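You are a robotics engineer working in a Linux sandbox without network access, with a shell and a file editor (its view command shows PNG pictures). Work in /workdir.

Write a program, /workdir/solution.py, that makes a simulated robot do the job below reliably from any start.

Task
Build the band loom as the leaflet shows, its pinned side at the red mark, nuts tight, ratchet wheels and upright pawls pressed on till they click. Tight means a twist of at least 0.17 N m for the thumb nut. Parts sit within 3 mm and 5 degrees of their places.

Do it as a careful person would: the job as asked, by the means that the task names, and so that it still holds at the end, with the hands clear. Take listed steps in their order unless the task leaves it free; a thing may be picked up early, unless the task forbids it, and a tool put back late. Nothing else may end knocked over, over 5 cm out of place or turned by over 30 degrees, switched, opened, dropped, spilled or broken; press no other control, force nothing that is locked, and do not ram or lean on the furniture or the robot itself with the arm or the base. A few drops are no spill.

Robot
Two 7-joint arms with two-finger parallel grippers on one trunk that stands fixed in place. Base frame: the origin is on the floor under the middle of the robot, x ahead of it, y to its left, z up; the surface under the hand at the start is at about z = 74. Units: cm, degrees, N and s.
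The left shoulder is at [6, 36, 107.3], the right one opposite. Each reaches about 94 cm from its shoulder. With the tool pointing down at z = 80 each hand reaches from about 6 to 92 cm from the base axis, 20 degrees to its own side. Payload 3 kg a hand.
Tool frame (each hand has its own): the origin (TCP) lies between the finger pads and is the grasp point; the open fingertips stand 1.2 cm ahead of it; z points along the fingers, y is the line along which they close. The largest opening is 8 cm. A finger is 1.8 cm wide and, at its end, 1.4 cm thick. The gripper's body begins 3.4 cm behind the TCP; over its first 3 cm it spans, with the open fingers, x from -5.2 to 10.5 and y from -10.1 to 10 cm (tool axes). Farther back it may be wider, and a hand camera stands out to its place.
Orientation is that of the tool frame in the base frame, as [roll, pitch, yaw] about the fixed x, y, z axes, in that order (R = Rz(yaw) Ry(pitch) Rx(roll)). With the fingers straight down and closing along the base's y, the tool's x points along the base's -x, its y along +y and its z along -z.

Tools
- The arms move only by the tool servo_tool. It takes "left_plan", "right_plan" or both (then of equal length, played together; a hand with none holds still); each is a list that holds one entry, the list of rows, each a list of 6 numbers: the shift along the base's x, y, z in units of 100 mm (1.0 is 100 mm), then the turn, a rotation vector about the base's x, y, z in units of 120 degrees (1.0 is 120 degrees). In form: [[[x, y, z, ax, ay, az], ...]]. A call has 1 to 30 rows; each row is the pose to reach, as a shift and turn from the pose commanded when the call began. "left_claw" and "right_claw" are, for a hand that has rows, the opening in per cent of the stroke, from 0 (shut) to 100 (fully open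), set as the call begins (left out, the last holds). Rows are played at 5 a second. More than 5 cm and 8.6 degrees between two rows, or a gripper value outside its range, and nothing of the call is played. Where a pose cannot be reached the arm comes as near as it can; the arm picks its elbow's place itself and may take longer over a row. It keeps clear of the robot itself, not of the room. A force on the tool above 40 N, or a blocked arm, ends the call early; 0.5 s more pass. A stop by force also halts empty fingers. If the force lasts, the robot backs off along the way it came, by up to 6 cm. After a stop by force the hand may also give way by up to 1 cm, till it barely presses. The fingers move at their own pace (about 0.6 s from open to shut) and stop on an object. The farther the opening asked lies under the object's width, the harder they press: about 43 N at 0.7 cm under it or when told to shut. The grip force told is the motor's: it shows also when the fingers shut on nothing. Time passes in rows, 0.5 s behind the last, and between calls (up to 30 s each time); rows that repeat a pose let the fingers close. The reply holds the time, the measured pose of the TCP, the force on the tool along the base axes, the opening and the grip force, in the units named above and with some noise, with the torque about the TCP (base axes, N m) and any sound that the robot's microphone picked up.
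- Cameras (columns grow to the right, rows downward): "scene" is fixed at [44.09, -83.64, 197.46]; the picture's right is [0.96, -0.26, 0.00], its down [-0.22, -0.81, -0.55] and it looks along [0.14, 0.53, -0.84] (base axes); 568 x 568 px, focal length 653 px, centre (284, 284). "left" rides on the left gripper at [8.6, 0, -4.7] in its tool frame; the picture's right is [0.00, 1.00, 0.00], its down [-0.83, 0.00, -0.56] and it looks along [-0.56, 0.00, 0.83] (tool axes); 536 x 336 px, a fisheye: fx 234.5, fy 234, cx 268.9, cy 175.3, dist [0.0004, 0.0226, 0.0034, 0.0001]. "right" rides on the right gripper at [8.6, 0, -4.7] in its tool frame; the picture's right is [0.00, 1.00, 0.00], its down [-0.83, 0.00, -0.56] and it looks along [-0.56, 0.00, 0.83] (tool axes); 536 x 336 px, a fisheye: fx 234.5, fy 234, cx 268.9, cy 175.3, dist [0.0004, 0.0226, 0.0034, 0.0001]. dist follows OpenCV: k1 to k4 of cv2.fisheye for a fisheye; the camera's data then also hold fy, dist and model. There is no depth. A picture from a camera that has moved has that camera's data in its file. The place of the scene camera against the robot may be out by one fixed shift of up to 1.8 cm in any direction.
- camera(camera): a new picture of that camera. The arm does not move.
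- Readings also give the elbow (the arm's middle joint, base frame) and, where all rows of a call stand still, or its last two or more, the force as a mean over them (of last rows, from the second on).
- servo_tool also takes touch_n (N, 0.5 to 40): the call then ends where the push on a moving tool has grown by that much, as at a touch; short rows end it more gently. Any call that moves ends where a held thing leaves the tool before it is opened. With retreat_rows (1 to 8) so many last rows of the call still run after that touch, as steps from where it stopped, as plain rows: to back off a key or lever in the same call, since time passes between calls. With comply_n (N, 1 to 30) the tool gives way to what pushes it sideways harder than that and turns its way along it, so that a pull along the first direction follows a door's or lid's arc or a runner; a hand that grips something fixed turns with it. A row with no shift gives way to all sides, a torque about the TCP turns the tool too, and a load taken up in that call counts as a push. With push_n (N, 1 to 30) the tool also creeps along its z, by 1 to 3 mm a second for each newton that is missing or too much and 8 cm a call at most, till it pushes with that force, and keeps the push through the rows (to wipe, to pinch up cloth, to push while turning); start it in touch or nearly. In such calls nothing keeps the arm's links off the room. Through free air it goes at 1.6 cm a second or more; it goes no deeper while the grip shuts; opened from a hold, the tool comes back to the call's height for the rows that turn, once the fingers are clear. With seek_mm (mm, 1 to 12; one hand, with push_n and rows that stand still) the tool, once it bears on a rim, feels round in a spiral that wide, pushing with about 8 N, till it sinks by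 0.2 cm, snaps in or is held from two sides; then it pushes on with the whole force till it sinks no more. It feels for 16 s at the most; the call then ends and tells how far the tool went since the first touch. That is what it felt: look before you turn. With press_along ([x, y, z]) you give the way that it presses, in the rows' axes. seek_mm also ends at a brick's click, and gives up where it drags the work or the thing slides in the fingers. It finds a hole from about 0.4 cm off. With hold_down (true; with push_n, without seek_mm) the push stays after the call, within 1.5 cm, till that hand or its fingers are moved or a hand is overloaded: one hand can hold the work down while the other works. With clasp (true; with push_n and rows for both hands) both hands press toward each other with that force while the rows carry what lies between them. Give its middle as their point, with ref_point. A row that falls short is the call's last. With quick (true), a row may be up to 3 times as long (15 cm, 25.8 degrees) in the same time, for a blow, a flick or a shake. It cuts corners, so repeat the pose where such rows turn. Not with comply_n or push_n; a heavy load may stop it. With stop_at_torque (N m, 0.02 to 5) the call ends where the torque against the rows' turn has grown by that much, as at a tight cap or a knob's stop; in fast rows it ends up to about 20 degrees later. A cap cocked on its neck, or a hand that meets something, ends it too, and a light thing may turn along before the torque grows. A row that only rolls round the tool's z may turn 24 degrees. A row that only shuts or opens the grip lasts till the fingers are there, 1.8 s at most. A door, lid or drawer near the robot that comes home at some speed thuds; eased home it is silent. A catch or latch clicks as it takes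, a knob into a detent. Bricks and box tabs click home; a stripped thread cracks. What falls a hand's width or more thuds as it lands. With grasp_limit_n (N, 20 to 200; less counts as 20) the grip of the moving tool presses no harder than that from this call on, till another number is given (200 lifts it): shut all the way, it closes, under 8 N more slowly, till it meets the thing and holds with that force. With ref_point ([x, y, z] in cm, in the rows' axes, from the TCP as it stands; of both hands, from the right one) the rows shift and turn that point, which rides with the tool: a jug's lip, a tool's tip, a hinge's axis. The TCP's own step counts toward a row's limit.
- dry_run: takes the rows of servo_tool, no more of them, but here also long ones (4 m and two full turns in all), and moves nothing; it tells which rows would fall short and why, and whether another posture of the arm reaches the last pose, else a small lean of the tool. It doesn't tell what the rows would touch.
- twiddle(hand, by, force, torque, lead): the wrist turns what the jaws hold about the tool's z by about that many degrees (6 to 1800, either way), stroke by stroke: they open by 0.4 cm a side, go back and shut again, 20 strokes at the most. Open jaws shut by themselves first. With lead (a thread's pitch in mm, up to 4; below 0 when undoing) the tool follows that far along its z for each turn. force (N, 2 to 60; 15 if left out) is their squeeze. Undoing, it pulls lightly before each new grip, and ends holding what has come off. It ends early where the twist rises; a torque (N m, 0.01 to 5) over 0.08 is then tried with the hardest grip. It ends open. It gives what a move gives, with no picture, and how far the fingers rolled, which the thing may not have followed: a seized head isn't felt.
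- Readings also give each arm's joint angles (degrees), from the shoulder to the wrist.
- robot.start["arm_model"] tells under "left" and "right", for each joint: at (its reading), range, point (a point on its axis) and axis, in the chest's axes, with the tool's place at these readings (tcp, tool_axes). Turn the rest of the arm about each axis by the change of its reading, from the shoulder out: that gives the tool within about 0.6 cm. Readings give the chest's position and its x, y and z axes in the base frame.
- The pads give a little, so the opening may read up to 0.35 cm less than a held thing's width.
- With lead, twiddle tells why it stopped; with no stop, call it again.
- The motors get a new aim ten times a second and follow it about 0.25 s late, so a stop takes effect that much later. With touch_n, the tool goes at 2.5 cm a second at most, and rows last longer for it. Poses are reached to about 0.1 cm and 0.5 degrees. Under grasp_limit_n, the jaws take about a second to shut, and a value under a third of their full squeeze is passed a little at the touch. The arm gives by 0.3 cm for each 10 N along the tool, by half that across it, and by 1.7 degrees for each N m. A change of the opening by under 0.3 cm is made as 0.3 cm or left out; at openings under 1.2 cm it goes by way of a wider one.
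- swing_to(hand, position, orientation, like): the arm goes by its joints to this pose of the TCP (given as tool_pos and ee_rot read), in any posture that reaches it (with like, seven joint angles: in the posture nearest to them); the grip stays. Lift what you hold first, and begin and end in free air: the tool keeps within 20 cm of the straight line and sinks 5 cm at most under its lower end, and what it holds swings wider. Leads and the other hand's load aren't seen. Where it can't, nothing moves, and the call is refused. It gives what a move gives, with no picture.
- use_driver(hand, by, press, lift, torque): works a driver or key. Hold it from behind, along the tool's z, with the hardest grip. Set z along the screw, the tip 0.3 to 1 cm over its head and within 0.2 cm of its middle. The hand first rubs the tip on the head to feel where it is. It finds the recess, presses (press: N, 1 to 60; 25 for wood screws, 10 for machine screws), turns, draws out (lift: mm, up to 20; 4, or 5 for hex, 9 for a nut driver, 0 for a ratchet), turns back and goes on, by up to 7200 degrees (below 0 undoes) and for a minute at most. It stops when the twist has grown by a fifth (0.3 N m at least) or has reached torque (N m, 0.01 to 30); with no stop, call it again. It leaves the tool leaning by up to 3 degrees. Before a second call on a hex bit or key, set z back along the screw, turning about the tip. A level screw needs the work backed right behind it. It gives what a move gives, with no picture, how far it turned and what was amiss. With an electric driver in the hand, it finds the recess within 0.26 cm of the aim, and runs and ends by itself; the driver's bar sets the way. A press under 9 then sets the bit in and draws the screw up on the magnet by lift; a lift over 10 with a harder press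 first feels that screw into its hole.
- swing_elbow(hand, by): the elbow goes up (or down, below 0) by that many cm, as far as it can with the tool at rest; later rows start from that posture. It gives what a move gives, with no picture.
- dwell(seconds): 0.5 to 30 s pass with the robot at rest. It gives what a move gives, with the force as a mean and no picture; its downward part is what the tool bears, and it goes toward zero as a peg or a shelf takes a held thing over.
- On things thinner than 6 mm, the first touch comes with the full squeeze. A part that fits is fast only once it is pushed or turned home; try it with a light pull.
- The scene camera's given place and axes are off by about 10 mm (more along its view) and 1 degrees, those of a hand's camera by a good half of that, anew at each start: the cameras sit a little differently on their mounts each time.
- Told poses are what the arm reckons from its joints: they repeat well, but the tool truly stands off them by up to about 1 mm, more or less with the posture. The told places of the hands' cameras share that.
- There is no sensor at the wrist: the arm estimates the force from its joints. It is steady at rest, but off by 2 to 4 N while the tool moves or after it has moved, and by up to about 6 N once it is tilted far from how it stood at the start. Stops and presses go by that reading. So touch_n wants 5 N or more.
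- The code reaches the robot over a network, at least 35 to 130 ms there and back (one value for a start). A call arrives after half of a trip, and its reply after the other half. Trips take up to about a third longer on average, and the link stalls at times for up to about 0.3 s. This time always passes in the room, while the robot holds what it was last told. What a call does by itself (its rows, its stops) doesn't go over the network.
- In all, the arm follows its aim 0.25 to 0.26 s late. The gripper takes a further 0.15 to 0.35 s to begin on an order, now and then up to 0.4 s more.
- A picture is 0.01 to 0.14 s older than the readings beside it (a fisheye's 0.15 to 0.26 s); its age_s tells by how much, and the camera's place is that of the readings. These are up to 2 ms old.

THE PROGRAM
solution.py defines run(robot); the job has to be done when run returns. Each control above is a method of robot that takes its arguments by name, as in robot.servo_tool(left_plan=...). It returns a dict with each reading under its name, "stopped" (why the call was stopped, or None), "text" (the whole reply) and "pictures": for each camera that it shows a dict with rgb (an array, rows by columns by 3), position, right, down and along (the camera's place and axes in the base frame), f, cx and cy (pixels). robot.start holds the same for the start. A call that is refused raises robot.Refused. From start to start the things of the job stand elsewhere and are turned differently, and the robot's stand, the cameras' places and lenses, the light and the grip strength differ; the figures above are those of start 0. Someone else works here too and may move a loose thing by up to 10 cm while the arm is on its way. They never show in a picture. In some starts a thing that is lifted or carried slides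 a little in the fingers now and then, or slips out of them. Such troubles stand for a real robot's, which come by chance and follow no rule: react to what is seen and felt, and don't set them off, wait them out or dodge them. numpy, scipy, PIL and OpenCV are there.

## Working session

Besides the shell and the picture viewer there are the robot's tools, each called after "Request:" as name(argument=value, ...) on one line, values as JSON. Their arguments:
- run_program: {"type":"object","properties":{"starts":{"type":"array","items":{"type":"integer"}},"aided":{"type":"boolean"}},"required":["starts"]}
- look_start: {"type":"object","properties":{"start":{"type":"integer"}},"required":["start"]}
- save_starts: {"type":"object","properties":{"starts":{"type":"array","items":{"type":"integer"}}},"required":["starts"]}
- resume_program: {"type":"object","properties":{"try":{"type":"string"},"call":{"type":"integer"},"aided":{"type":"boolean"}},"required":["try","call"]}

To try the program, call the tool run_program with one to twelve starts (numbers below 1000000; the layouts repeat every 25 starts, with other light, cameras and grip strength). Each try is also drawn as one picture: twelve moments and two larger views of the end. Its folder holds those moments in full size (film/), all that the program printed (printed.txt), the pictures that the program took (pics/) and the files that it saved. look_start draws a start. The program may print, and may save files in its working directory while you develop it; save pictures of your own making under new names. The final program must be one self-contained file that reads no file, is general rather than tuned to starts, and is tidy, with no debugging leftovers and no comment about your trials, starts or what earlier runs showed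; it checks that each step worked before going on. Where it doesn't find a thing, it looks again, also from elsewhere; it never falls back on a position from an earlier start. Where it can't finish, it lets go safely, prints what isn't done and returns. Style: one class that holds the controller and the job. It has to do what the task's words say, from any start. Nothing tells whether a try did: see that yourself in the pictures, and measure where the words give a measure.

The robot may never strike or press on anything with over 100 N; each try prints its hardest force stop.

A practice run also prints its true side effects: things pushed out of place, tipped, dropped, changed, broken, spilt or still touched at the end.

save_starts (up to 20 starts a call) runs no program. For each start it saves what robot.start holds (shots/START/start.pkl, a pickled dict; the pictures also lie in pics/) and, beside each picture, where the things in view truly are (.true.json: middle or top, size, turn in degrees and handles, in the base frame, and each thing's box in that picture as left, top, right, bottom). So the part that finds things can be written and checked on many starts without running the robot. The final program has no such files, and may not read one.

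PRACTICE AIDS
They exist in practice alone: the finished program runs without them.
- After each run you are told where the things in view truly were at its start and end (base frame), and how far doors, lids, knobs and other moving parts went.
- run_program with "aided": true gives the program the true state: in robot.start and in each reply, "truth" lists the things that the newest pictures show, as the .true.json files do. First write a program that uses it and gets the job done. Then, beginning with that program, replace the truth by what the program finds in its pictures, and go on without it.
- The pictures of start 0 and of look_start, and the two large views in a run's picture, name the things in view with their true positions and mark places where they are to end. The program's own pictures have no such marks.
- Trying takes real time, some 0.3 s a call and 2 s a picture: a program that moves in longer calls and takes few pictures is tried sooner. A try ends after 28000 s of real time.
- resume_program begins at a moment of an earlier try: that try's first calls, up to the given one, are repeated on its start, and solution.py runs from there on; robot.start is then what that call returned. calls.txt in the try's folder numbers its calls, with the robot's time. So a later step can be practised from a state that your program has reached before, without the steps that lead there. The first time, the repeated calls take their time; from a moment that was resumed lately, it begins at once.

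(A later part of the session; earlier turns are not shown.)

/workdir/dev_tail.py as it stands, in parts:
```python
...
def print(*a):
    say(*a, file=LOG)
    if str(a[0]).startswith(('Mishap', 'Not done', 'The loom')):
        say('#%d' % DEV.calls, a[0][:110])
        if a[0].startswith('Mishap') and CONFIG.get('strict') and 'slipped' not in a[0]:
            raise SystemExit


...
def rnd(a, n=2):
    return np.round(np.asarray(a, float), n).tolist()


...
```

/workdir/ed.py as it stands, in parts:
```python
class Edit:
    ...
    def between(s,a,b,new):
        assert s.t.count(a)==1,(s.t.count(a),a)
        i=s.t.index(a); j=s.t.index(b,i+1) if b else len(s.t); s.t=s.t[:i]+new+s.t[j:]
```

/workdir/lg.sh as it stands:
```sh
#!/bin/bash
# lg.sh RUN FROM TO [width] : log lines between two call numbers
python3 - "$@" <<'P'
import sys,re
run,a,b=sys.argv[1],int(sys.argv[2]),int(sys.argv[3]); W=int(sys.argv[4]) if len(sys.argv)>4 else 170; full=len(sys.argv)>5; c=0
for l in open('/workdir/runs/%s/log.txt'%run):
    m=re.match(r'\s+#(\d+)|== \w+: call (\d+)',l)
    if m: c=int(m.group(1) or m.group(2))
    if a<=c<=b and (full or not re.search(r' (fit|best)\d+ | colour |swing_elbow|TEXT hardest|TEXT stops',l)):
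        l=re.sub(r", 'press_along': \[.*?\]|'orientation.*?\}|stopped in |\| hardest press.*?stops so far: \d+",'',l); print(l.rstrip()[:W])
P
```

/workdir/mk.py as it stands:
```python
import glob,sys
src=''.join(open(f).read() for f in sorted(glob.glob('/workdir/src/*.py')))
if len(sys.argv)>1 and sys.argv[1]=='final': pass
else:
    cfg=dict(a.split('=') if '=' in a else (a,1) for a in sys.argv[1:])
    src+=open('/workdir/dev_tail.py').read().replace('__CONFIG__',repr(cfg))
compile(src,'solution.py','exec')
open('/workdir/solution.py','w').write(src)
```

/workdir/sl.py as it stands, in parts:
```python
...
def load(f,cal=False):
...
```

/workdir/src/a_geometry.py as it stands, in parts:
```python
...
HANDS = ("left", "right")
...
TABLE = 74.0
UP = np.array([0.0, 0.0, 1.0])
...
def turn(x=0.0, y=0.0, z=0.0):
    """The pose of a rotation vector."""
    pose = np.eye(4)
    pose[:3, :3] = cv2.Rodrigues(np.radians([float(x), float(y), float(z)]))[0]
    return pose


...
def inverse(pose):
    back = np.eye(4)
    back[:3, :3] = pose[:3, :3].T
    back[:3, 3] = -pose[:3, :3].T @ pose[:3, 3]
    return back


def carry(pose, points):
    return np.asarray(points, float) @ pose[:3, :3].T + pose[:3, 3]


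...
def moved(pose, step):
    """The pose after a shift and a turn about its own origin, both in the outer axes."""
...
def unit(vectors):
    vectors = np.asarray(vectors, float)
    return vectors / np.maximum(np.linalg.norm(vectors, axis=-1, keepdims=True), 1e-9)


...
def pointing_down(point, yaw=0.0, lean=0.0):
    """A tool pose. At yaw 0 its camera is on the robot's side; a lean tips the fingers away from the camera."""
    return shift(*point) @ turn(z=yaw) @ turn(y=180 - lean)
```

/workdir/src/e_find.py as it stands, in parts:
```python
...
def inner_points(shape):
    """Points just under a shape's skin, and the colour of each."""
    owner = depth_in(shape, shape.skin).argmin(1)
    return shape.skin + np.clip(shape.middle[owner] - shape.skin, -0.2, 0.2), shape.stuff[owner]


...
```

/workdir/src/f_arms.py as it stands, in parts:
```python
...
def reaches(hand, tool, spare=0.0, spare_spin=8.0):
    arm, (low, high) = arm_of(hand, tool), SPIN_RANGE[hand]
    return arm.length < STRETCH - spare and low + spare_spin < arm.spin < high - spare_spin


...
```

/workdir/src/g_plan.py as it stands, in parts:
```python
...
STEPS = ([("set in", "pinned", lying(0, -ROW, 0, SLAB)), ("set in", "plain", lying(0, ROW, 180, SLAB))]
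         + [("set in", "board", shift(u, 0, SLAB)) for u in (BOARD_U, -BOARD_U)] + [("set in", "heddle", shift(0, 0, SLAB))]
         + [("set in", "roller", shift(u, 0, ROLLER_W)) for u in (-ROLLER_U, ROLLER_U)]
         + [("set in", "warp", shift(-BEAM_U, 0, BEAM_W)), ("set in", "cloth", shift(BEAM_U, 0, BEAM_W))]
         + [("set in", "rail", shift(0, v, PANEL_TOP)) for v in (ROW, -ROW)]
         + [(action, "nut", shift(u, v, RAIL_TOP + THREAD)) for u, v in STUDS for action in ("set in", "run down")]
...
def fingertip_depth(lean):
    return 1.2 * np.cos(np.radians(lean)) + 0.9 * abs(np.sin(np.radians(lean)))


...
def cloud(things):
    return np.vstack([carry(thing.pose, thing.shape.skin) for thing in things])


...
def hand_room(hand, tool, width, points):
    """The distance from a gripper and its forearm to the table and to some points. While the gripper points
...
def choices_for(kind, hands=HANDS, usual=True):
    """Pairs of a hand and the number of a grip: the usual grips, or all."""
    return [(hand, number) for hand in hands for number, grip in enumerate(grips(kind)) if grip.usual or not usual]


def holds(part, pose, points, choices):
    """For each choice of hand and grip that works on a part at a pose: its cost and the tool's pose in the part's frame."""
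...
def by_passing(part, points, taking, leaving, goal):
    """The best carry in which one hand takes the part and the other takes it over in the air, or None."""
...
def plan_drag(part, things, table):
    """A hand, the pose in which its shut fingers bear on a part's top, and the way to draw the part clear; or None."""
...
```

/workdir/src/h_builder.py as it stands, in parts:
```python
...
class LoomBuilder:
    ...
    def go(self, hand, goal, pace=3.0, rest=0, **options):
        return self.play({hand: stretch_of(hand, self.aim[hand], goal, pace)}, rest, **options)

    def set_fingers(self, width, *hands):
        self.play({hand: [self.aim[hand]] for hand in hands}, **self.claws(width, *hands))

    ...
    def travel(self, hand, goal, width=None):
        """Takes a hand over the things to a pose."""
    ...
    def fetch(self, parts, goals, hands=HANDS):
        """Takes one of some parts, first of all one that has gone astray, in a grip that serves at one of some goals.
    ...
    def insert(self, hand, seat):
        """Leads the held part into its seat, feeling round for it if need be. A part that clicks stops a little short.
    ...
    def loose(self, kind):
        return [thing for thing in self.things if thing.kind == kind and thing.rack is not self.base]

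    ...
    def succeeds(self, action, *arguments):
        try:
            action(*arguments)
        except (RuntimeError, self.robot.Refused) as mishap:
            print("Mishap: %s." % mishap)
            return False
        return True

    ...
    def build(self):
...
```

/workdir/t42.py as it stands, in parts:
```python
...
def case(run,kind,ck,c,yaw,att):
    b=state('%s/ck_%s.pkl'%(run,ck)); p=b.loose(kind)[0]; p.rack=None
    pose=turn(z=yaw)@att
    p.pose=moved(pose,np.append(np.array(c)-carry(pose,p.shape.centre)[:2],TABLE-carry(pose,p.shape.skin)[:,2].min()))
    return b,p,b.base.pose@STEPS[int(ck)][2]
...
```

```bash
cd /workdir && cp -r src old/src_0104a && cat > e9.py <<'E'
from ed import Edit
with Edit('src/g_plan.py') as e:
    e.between('def plan_drag(','def plan_backing(','''def plan_drag(part, things, table):
    """A hand, the pose in which its shut fingers bear on a part's top, and the way to draw the part to where
    it lies freer and can be taken in more ways; or None."""
    points, own = cloud([thing for thing in things if thing is not part]), carry(part.pose, inner_points(part.shape)[0])
    others = cKDTree(np.vstack([points, np.insert(table.clutter, 2, TABLE + 0.5, axis=1)]))
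    snug, top = 0.9 * min(0.6, others.query(own)[0].min()), own[own[:, 2] > own[:, 2].max() - 0.2]

    def merit(way):
        length = np.linalg.norm(way)
        if (min(cv2.pointPolygonTest(table.outline, tuple(point[:2] + way[:2]), True) for point in own[::7]) < 1
                or any(others.query(own + step * unit(way), distance_upper_bound=1)[0].min() < snug for step in np.arange(1.25, length, 1.25))):
            return 0.0
        count = len(holds(part, moved(part.pose, way), points, choices_for(part.kind, usual=False)))
        return 10 + np.sqrt(min(count, 60)) + np.minimum(others.query(own + way)[0], 9).mean() / 3 - length / 8

    def allowed(hand, tool):
        return reaches(hand, tool, 1) and hand_room(hand, tool, 0.0, points) > 0.3

    ways = [length * turn(z=angle)[:3, 0] for length in (5, 10, 16, 23) for angle in range(0, 360, 15)]
    ways = sorted(zip(map(merit, ways), ways), key=lambda entry: -entry[0])
    spots = top[np.argsort(np.linalg.norm(top - top.mean(0), axis=1))[::max(1, len(top) // 5)]]
    tools = [(hand, pointing_down(spot + UP * (0.2 + fingertip_depth(lean)), yaw, lean))
             for spot, lean, hand, yaw in product(spots, (0, -20, 20, -35), HANDS, range(0, 360, 30))]
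    tools = [(hand, tool) for hand, tool in tools if allowed(hand, tool) and allowed(hand, moved(tool, 3 * UP))]
    for (worth, way), (hand, tool) in product(ways, tools):
        if worth and all(allowed(hand, moved(tool, step * unit(way))) for step in np.arange(np.linalg.norm(way), 0, -2.5)):
            return hand, tool, way
    return None


''')
E
cat ed.py | head -30; python3 e9.py; grep -c "def plan_backing\|def plan_drag" src/g_plan.py
(timeout 500 python3 t41.py 1 16 heddle > v/a.txt 2>&1 & timeout 500 python3 t41.py 2 8 pinned plain > v/b.txt 2>&1; wait); cat v/a.txt v/b.txt | cut -c1-120
```

```text
class Edit:
    def __init__(s,p): s.p='/workdir/'+p; s.t=open(s.p).read()
    def __enter__(s): return s
    def __exit__(s,e,*a):
        if e is None: open(s.p,'w').write(s.t)
    def sub(s,a,b):
        assert s.t.count(a)==1,(s.t.count(a),a)
        s.t=s.t.replace(a,b)
    def between(s,a,b,new):
        assert s.t.count(a)==1,(s.t.count(a),a)
        i=s.t.index(a); j=s.t.index(b,i+1) if b else len(s.t); s.t=s.t[:i]+new+s.t[j:]
2
heddle 516 [82.0, 6.0] up [1.0, 0.2] PASS 1s
heddle 516 [76.0, 3.0] up [0.4, 0.9] PASS 1s
heddle 516 [76.0, 7.0] up [1.0, 0.0] PASS 1s
heddle 410 [81.0, -4.0] up [0.9, -0.3] drag PASS 4s
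heddle 520 [75.0, 15.0] up [-0.1, 1.0] drag PASS 8s
heddle 410 [80.0, 1.0] up [0.5, 0.9] drag PASS 2s
heddle 500 [76.0, -1.0] up [-0.1, 1.0] drag PASS 6s
heddle 410 [79.0, -1.0] up [-0.2, 1.0] drag drag PASS 6s
heddle 503 [85.0, -5.0] up [-1.0, -0.2] drag drag drag drag  23s
heddle 520 [72.0, 11.0] up [-0.0, 1.0] drag PASS 7s
heddle 500 [77.0, -1.0] up [-0.2, 1.0] PASS 1s
heddle 500 [81.0, -11.0] up [-0.4, -0.9] drag ok 7s
heddle 520 [76.0, 8.0] up [1.0, -0.2] PASS 1s
heddle 410 [84.0, -11.0] up [0.5, -0.8] drag PASS 3s
heddle 520 [76.0, 7.0] up [-0.3, 0.9] drag ok 6s
heddle 520 [75.0, 12.0] up [-0.4, 0.9] drag ok 5s
pinned 410 [87.0, -7.0] up [0.6, 0.8] PASS 3s
pinned 503 [87.0, -11.0] up [0.6, -0.8] drag drag drag drag  27s
pinned 516 [76.0, -2.0] up [0.9, -0.4] drag PASS 10s
pinned 410 [81.0, -4.0] up [-1.0, 0.2] drag drag drag drag  23s
pinned 520 [78.0, 11.0] up [-1.0, -0.0] drag drag drag drag  32s
pinned 503 [92.0, -7.0] up [-0.1, -1.0] NONE 5s
pinned 500 [84.0, -1.0] up [0.1, 1.0] PASS 2s
pinned 520 [78.0, 6.0] up [0.9, -0.4] drag PASS 9s
plain 516 [85.0, -9.0] up [1.0, -0.2] drag PASS 9s
plain 503 [81.0, -14.0] up [0.9, -0.3] drag drag drag drag  26s
plain 410 [86.0, -7.0] up [0.5, 0.9] drag PASS 7s
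plain 410 [86.0, 3.0] up [-0.0, -1.0] NONE 6s
plain 520 [76.0, 5.0] up [1.0, -0.2] drag drag drag drag  32s
plain 520 [77.0, 7.0] up [1.0, -0.2] drag drag drag drag  32s
plain 500 [75.0, -13.0] up [-1.0, -0.1] drag drag drag drag  26s
plain 503 [79.0, -11.0] up [1.0, 0.2] drag drag drag drag  24s
```

```bash
cd /workdir && cat > t43.py <<'E'
from t42 import *
for run,kind,ck,c,yaw,att in (('054_start520','plain','01',(76,5),80,turn(x=90)),('054_start520','pinned','00',(78,11),-90,turn(x=90)),('054_start503','heddle','04',(85,-5),190,turn(y=90))):
    b,p,goal=case(run,kind,ck,c,yaw,att)
    pts=cloud([t for t in b.things if t is not p])
    leaving=holds(p,goal,pts,choices_for(kind))
    for k in range(3):
        taking=holds(p,p.pose,pts,choices_for(kind,usual=False))
        print(kind,rnd(carry(p.pose,p.shape.centre),0),'take',{h:sum(k[0]==h for k in taking) for h in HANDS},'pass',by_passing(p,pts,taking,leaving,goal) is not None)
        if k==2:
          for k,t in sorted(taking.items(),key=lambda kv:kv[1].cost)[:5]: print('   ',t.hand,rnd(t.cost),t.width,rnd(t.hold[:3,3],1),'z',rnd(t.hold[:3,2],1),'x',rnd(t.hold[:3,0],1))
        d=plan_drag(p,b.things,b.table); p.pose=moved(p.pose,d[2])
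E
python3 t43.py
```

```text
plain [76.0, 5.0, 75.0] take {'left': 0, 'right': 0} pass False
plain [80.0, 9.0, 75.0] take {'left': 0, 'right': 0} pass False
plain [84.0, 7.0, 75.0] take {'left': 1, 'right': 0} pass True
    left 14.75 4 [-8.0, 0.9, -1.6] z [-0.0, -0.7, 0.7] x [-0.0, 0.7, 0.7]
pinned [78.0, 11.0, 76.0] take {'left': 0, 'right': 0} pass False
pinned [78.0, 6.0, 76.0] take {'left': 0, 'right': 0} pass False
pinned [77.0, 1.0, 76.0] take {'left': 0, 'right': 0} pass False
heddle [85.0, -5.0, 74.0] take {'left': 0, 'right': 6} pass False
heddle [86.0, -10.0, 74.0] take {'left': 0, 'right': 6} pass False
heddle [89.0, -19.0, 74.0] take {'left': 0, 'right': 18} pass False
    right 4.76 7.7 [-1.1, 0.0, 13.4] z [1.0, -0.0, -0.0] x [0.0, -0.0, 1.0]
    right 4.76 7.7 [-1.1, -0.0, 13.4] z [1.0, 0.0, -0.0] x [0.0, -0.0, 1.0]
    right 4.82 7.7 [-1.3, 0.0, 11.4] z [1.0, -0.0, -0.2] x [0.2, -0.0, 1.0]
    right 4.82 7.7 [-1.3, -0.0, 11.4] z [1.0, 0.0, -0.2] x [0.2, -0.0, 1.0]
    right 4.98 7.7 [-1.1, 0.0, 13.4] z [1.0, 0.0, 0.0] x [0.0, 0.0, -1.0]
```

```bash
cd /workdir && cat > s11.py <<'E'
p = b.loose('heddle')[0]
hand, _ = b.fetch([p], [b.base.pose @ STEPS[4][2]])
t = b.base.pose @ STEPS[4][2] @ inverse(b.load[hand].held)
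t = moved(t, np.array([14.5, 4, 3, -15, 0, 0]))
b.travel(hand, t)
b.set_fingers(7, hand)
b.go(hand, moved(t, 6 * UP))
b.succeeds(b.lose, hand)
b.succeeds(b.recover)
b.build()
E
grep "^== 04\|^== 00" runs/054_start516/log.txt; python3 mk.py from=054_start516/ck_04.pkl until=05 script=s11.py
```

```text
== 00: call 94 t=191 cpu=45
== 04: call 217 t=438 cpu=68
```

Request:
resume_program(try="054_start516", call=217)

```text
start 516: the program ran to its end; ended at 645 s after 97 calls; force stops 0; side effects: none; picture: runs/055_start516/film.png
truly, at the start (base frame, cm): loom base middle [83.4, -4.9, 80.5], turned -91.0 degrees; pinned side panel middle [67.8, 15.2, 79.3], turned 0.0 degrees; plain side panel middle [67.8, 21.8, 79.3], turned -180.0 degrees; end board middle [74.8, 41.6, 76.9], turned -79.0 degrees; end board middle [75.7, 37.0, 76.9], turned -79.0 degrees; rigid heddle middle [76.7, 32.1, 82.2], turned -79.0 degrees; warp beam middle [71.4, -26.3, 76.9], turned -88.0 degrees; guide roller middle [72.4, -38.3, 76.9], turned -88.0 degrees; top rail middle [55.5, -7.3, 74.6], turned -94.0 degrees; cloth beam middle [71.6, -32.3, 76.9], turned -88.0 degrees; guide roller middle [72.5, -43.3, 76.9], turned -88.0 degrees; top rail middle [62.1, -5.0, 74.6], turned -85.0 degrees; ratchet wheel middle [86.4, -36.3, 75.1], turned -13.0 degrees; pawl middle [58.7, 32.5, 74.6], turned 14.0 degrees; ratchet wheel middle [77.6, -51.8, 75.1], turned -150.0 degrees; pawl middle [65.2, 37.0, 74.6], turned 110.0 degrees
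truly, at the end (base frame, cm): loom base middle [59.7, -5.9, 80.5], turned -90.0 degrees; pinned side panel middle [54.4, -5.8, 79.5], turned -90.0 degrees; plain side panel middle [64.5, -5.9, 79.5], turned 90.0 degrees; end board middle [59.8, 6.3, 78.5], turned 90.0 degrees; end board middle [59.6, -18.0, 78.5], turned 90.0 degrees; rigid heddle middle [59.8, -5.9, 83.8], turned 90.0 degrees; warp beam middle [71.4, -26.3, 76.9], turned -88.0 degrees; guide roller middle [72.4, -38.3, 76.9], turned -88.0 degrees; cloth beam middle [71.6, -32.3, 76.9], turned -88.0 degrees; guide roller middle [72.5, -43.3, 76.9], turned -88.0 degrees; ratchet wheel middle [86.4, -36.3, 75.1], turned -13.0 degrees; pawl middle [58.7, 32.5, 74.6], turned 14.0 degrees; ratchet wheel middle [77.6, -51.8, 75.1], turned -150.0 degrees; pawl middle [65.2, 37.0, 74.6], turned 110.0 degrees; thumb nut middle [56.7, -39.2, 74.6], turned -109.0 degrees; thumb nut middle [60.5, -30.3, 74.6], turned -59.0 degrees
#229 Mishap: the heddle slipped from the fingers.
```

```bash
cd /workdir; ./lg.sh 055_start516 225 330 190 | grep -v "lined"
```

```text
   #225 closed True w0.59 grip 26 off [0.02, 0.03, -0.01] q[4, 40, 0, 86, -3, 53, 17]
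   LOST heddle at [74.4, -5.5, 85.5] from [76.8, 32.3, 74.3]
Mishap: the heddle slipped from the fingers.
== rec229: call 229 t=462 cpu=1
   FIND PART heddle [74.81, 0.46, 74.0] rpy [0.0, 0.0, -90.2]
   #251 fallen heddle share 0.98 from [75.43, -4.42, 74.44] rpy [124.1, 88.6, -136.0] to [75.39, -4.26, 74.37] rpy [129.3, 90.0, -130.8]
   FIND AGAIN base
   found base moved [-0.1, 0.1, -0.0, 0.0, -0.1, -0.1]
== 04: call 256 t=517 cpu=6
   step set in heddle
   DRAG heddle
   #260 servo_tool {'touch_n': 6} stop=row 11 (left hand): the force on the tool changed by as muc l p[74.25, 2.83, 76.03] F[1.7, 1.7, -0.9] w0.00
   FIND PART heddle [75.39, -4.26, 74.37] rpy [129.3, 90.0, -130.8]
   #285 fallen heddle share 0.95 from [78.94, -7.71, 74.29] rpy [62.5, -86.6, -141.9] to [78.9, -7.65, 74.42] rpy [77.7, 89.9, 177.8]
   pick heddle left at [76.8, 4.3, 75.8] z[0.12, -0.66, -0.74] w7.7 cost 6.1 -> [59.9, -5.8, 76.0]
   #299 closed True w7.58 grip 26 off [-0.05, -0.01, -0.01] q[27, 62, -11, 73, 75, 45, 67]
   #304 held heddle [-0.03, 0.0, -0.02, -0.02, 0.04, 0.15] share 1.00
   seated heddle off [0.08, 0.06, 0.07, -0.0, -0.55, -0.01]
   #314 sits heddle True
== 05: call 314 t=645 cpu=16
```

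```bash
cd /workdir && sed -i 's/except (RuntimeError, self.robot.Refused) as mishap/except (RuntimeError, ValueError, self.robot.Refused) as mishap/' src/h_builder.py && python3 mk.py final && sed -n 1,30p solution.py && grep -n "^\s*#" solution.py | grep -v -- "-----" | cut -c1-190 | head -24; awk 'length>150' solution.py | wc -l; grep -n -i "open(\|pickle\|imwrite\|debug\|start [0-9]\|layout\|trial\|truth" solution.py; grep -c "^class " solution.py; python3 - <<'E'
import ast,re
src=open('/workdir/solution.py').read(); t=ast.parse(src)
names=[]
for n in ast.walk(t):
    if isinstance(n,ast.FunctionDef): names.append(n.name)
for n in t.body:
    if isinstance(n,ast.Assign):
        names+=[x.id for tg in n.targets for x in ast.walk(tg) if isinstance(x,ast.Name)]
    if isinstance(n,(ast.Import,ast.ImportFrom)): names+=[a.asname or a.name for a in n.names]
print('unused:',[n for n in set(names) if len(re.findall(r'\b%s\b'%n,src))<2])
E
./lg.sh 054_start505 322 334 140 full | grep -v colour | tail -8
```

```text
"""Builds the band loom of the leaflet with a two-armed robot.

Lengths are cm, forces N, angles degrees. A pose is a 4 x 4 matrix. The loom's frame lies on the
table under the middle of the base: u runs along it, v across it away from the red mark, w up.
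"""
from contextlib import suppress
from functools import lru_cache
from itertools import islice, product
from types import SimpleNamespace as Record

import cv2
import numpy as np
from scipy.spatial import cKDTree
from scipy.spatial.transform import Rotation

HANDS = ("left", "right")
OTHER = {"left": "right", "right": "left"}
TABLE = 74.0
UP = np.array([0.0, 0.0, 1.0])


# ---------------------------------------------------------------- poses

def shift(x=0.0, y=0.0, z=0.0):
    pose = np.eye(4)
    pose[:3, 3] = x, y, z
    return pose


def turn(x=0.0, y=0.0, z=0.0):
397:# How far off a camera may sit once it sees the fingertips right: a shift and a turn about the TCP.
586:# Means and spreads of log red/green, log blue/green and log brightness, all against the table's colour.
593:# The heights in its own frame at which each kind is looked for, and its main colour.
598:# The turn about the upright after which a kind looks the same again.
601:# How far off a thing that stands on the table may be, and how far to search for it; the same for one that lies anyhow.
604:# The same for a thin part that leans in the slot of its rack.
606:# What stands in each rack, and where.
903:# The kinds that are pressed on till they click, and how their seats face.
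905:# A nut slides on till this far over the rail, and is first run down to this height; the pitch of its thread.
907:# The leaflet's steps: what is done, to which kind of part, and that part's seat in the loom's frame.
917:# For each kind: its width in the fingers, how far it goes into its seat, and its height when on the table.
924:# The blocks by which a fallen part can be pinched: middle, half sizes and the axes along which the fingers may close.
934:# How much wider than a part the fingers open as a rule, and in a tight spot; their widest opening.
936:# How far before a part the hand stops to look, and how far from the other hand it turns.
1347:# Pairs of lookouts for the two hands: x, y, yaw and lean.
1352:# Where a hand swings between pointing down and pointing ahead, over the table, and the joint angles for both.
1357:# How far off a part in the fingers may be and how far to search, in the tool's axes: as taken, and after it has slid.
1360:# The same for a part that has rolled about its bore, in its own axes, and for a part that the other hand holds.
1363:# The turns about the bore from which a wheel's teeth and a pawl's tip are sought.
1365:# The shifts and tilts in the plane of the pads from which a part that has slid is sought.
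1368:# The tries at a seat: how far aside along the pads the hand aims, and how wide (mm) it feels round on a rim.
1369:# The long heddle rather swings in the fingers than slides on a rim, so it is first tried to either side.
1372:# The angle of one stroke on a nut, and the twists (N m) to try for in turn, since weak fingers slip on a tight nut.
1374:# How far past the touch a hand aims, in turn, to press a part home. The arms give like springs: about 19 to 32 N.
1
1
unused: ['__init__']
   #322 lined up in 1: miss [0.04, 0.02, 0.01, -0.2, -0.21, 0.14] aim [0.0, 0.0, 0.0]
   #324 closed True w1.43 grip 39 off [0.01, -0.0, -0.03] q[-16, 62, -10, 67, 12, 50, -28]
   #329 held rail [-0.01, 0.03, -0.06, 0.02, 0.18, -0.11] share 0.81
   #329 fit49 base share 0.96 n291 step [0.05, 0.06, 0.02, 0.01, -0.0, -0.16]
   #332 held rail [-0.01, -0.05, -0.06, 0.01, 0.42, -0.07] share 0.89
   #333 lined up in 1: miss [-0.01, -0.02, 0.03, 0.0, 0.04, 0.06] aim [0.0, 0.0, 0.0]
   #334 servo_tool {'touch_n': 7} stop=row 13 (left hand): the force on the tool changed by as muc l p[64.64, -10.42, 86.39] F[2.2, -1.2, 1.
```

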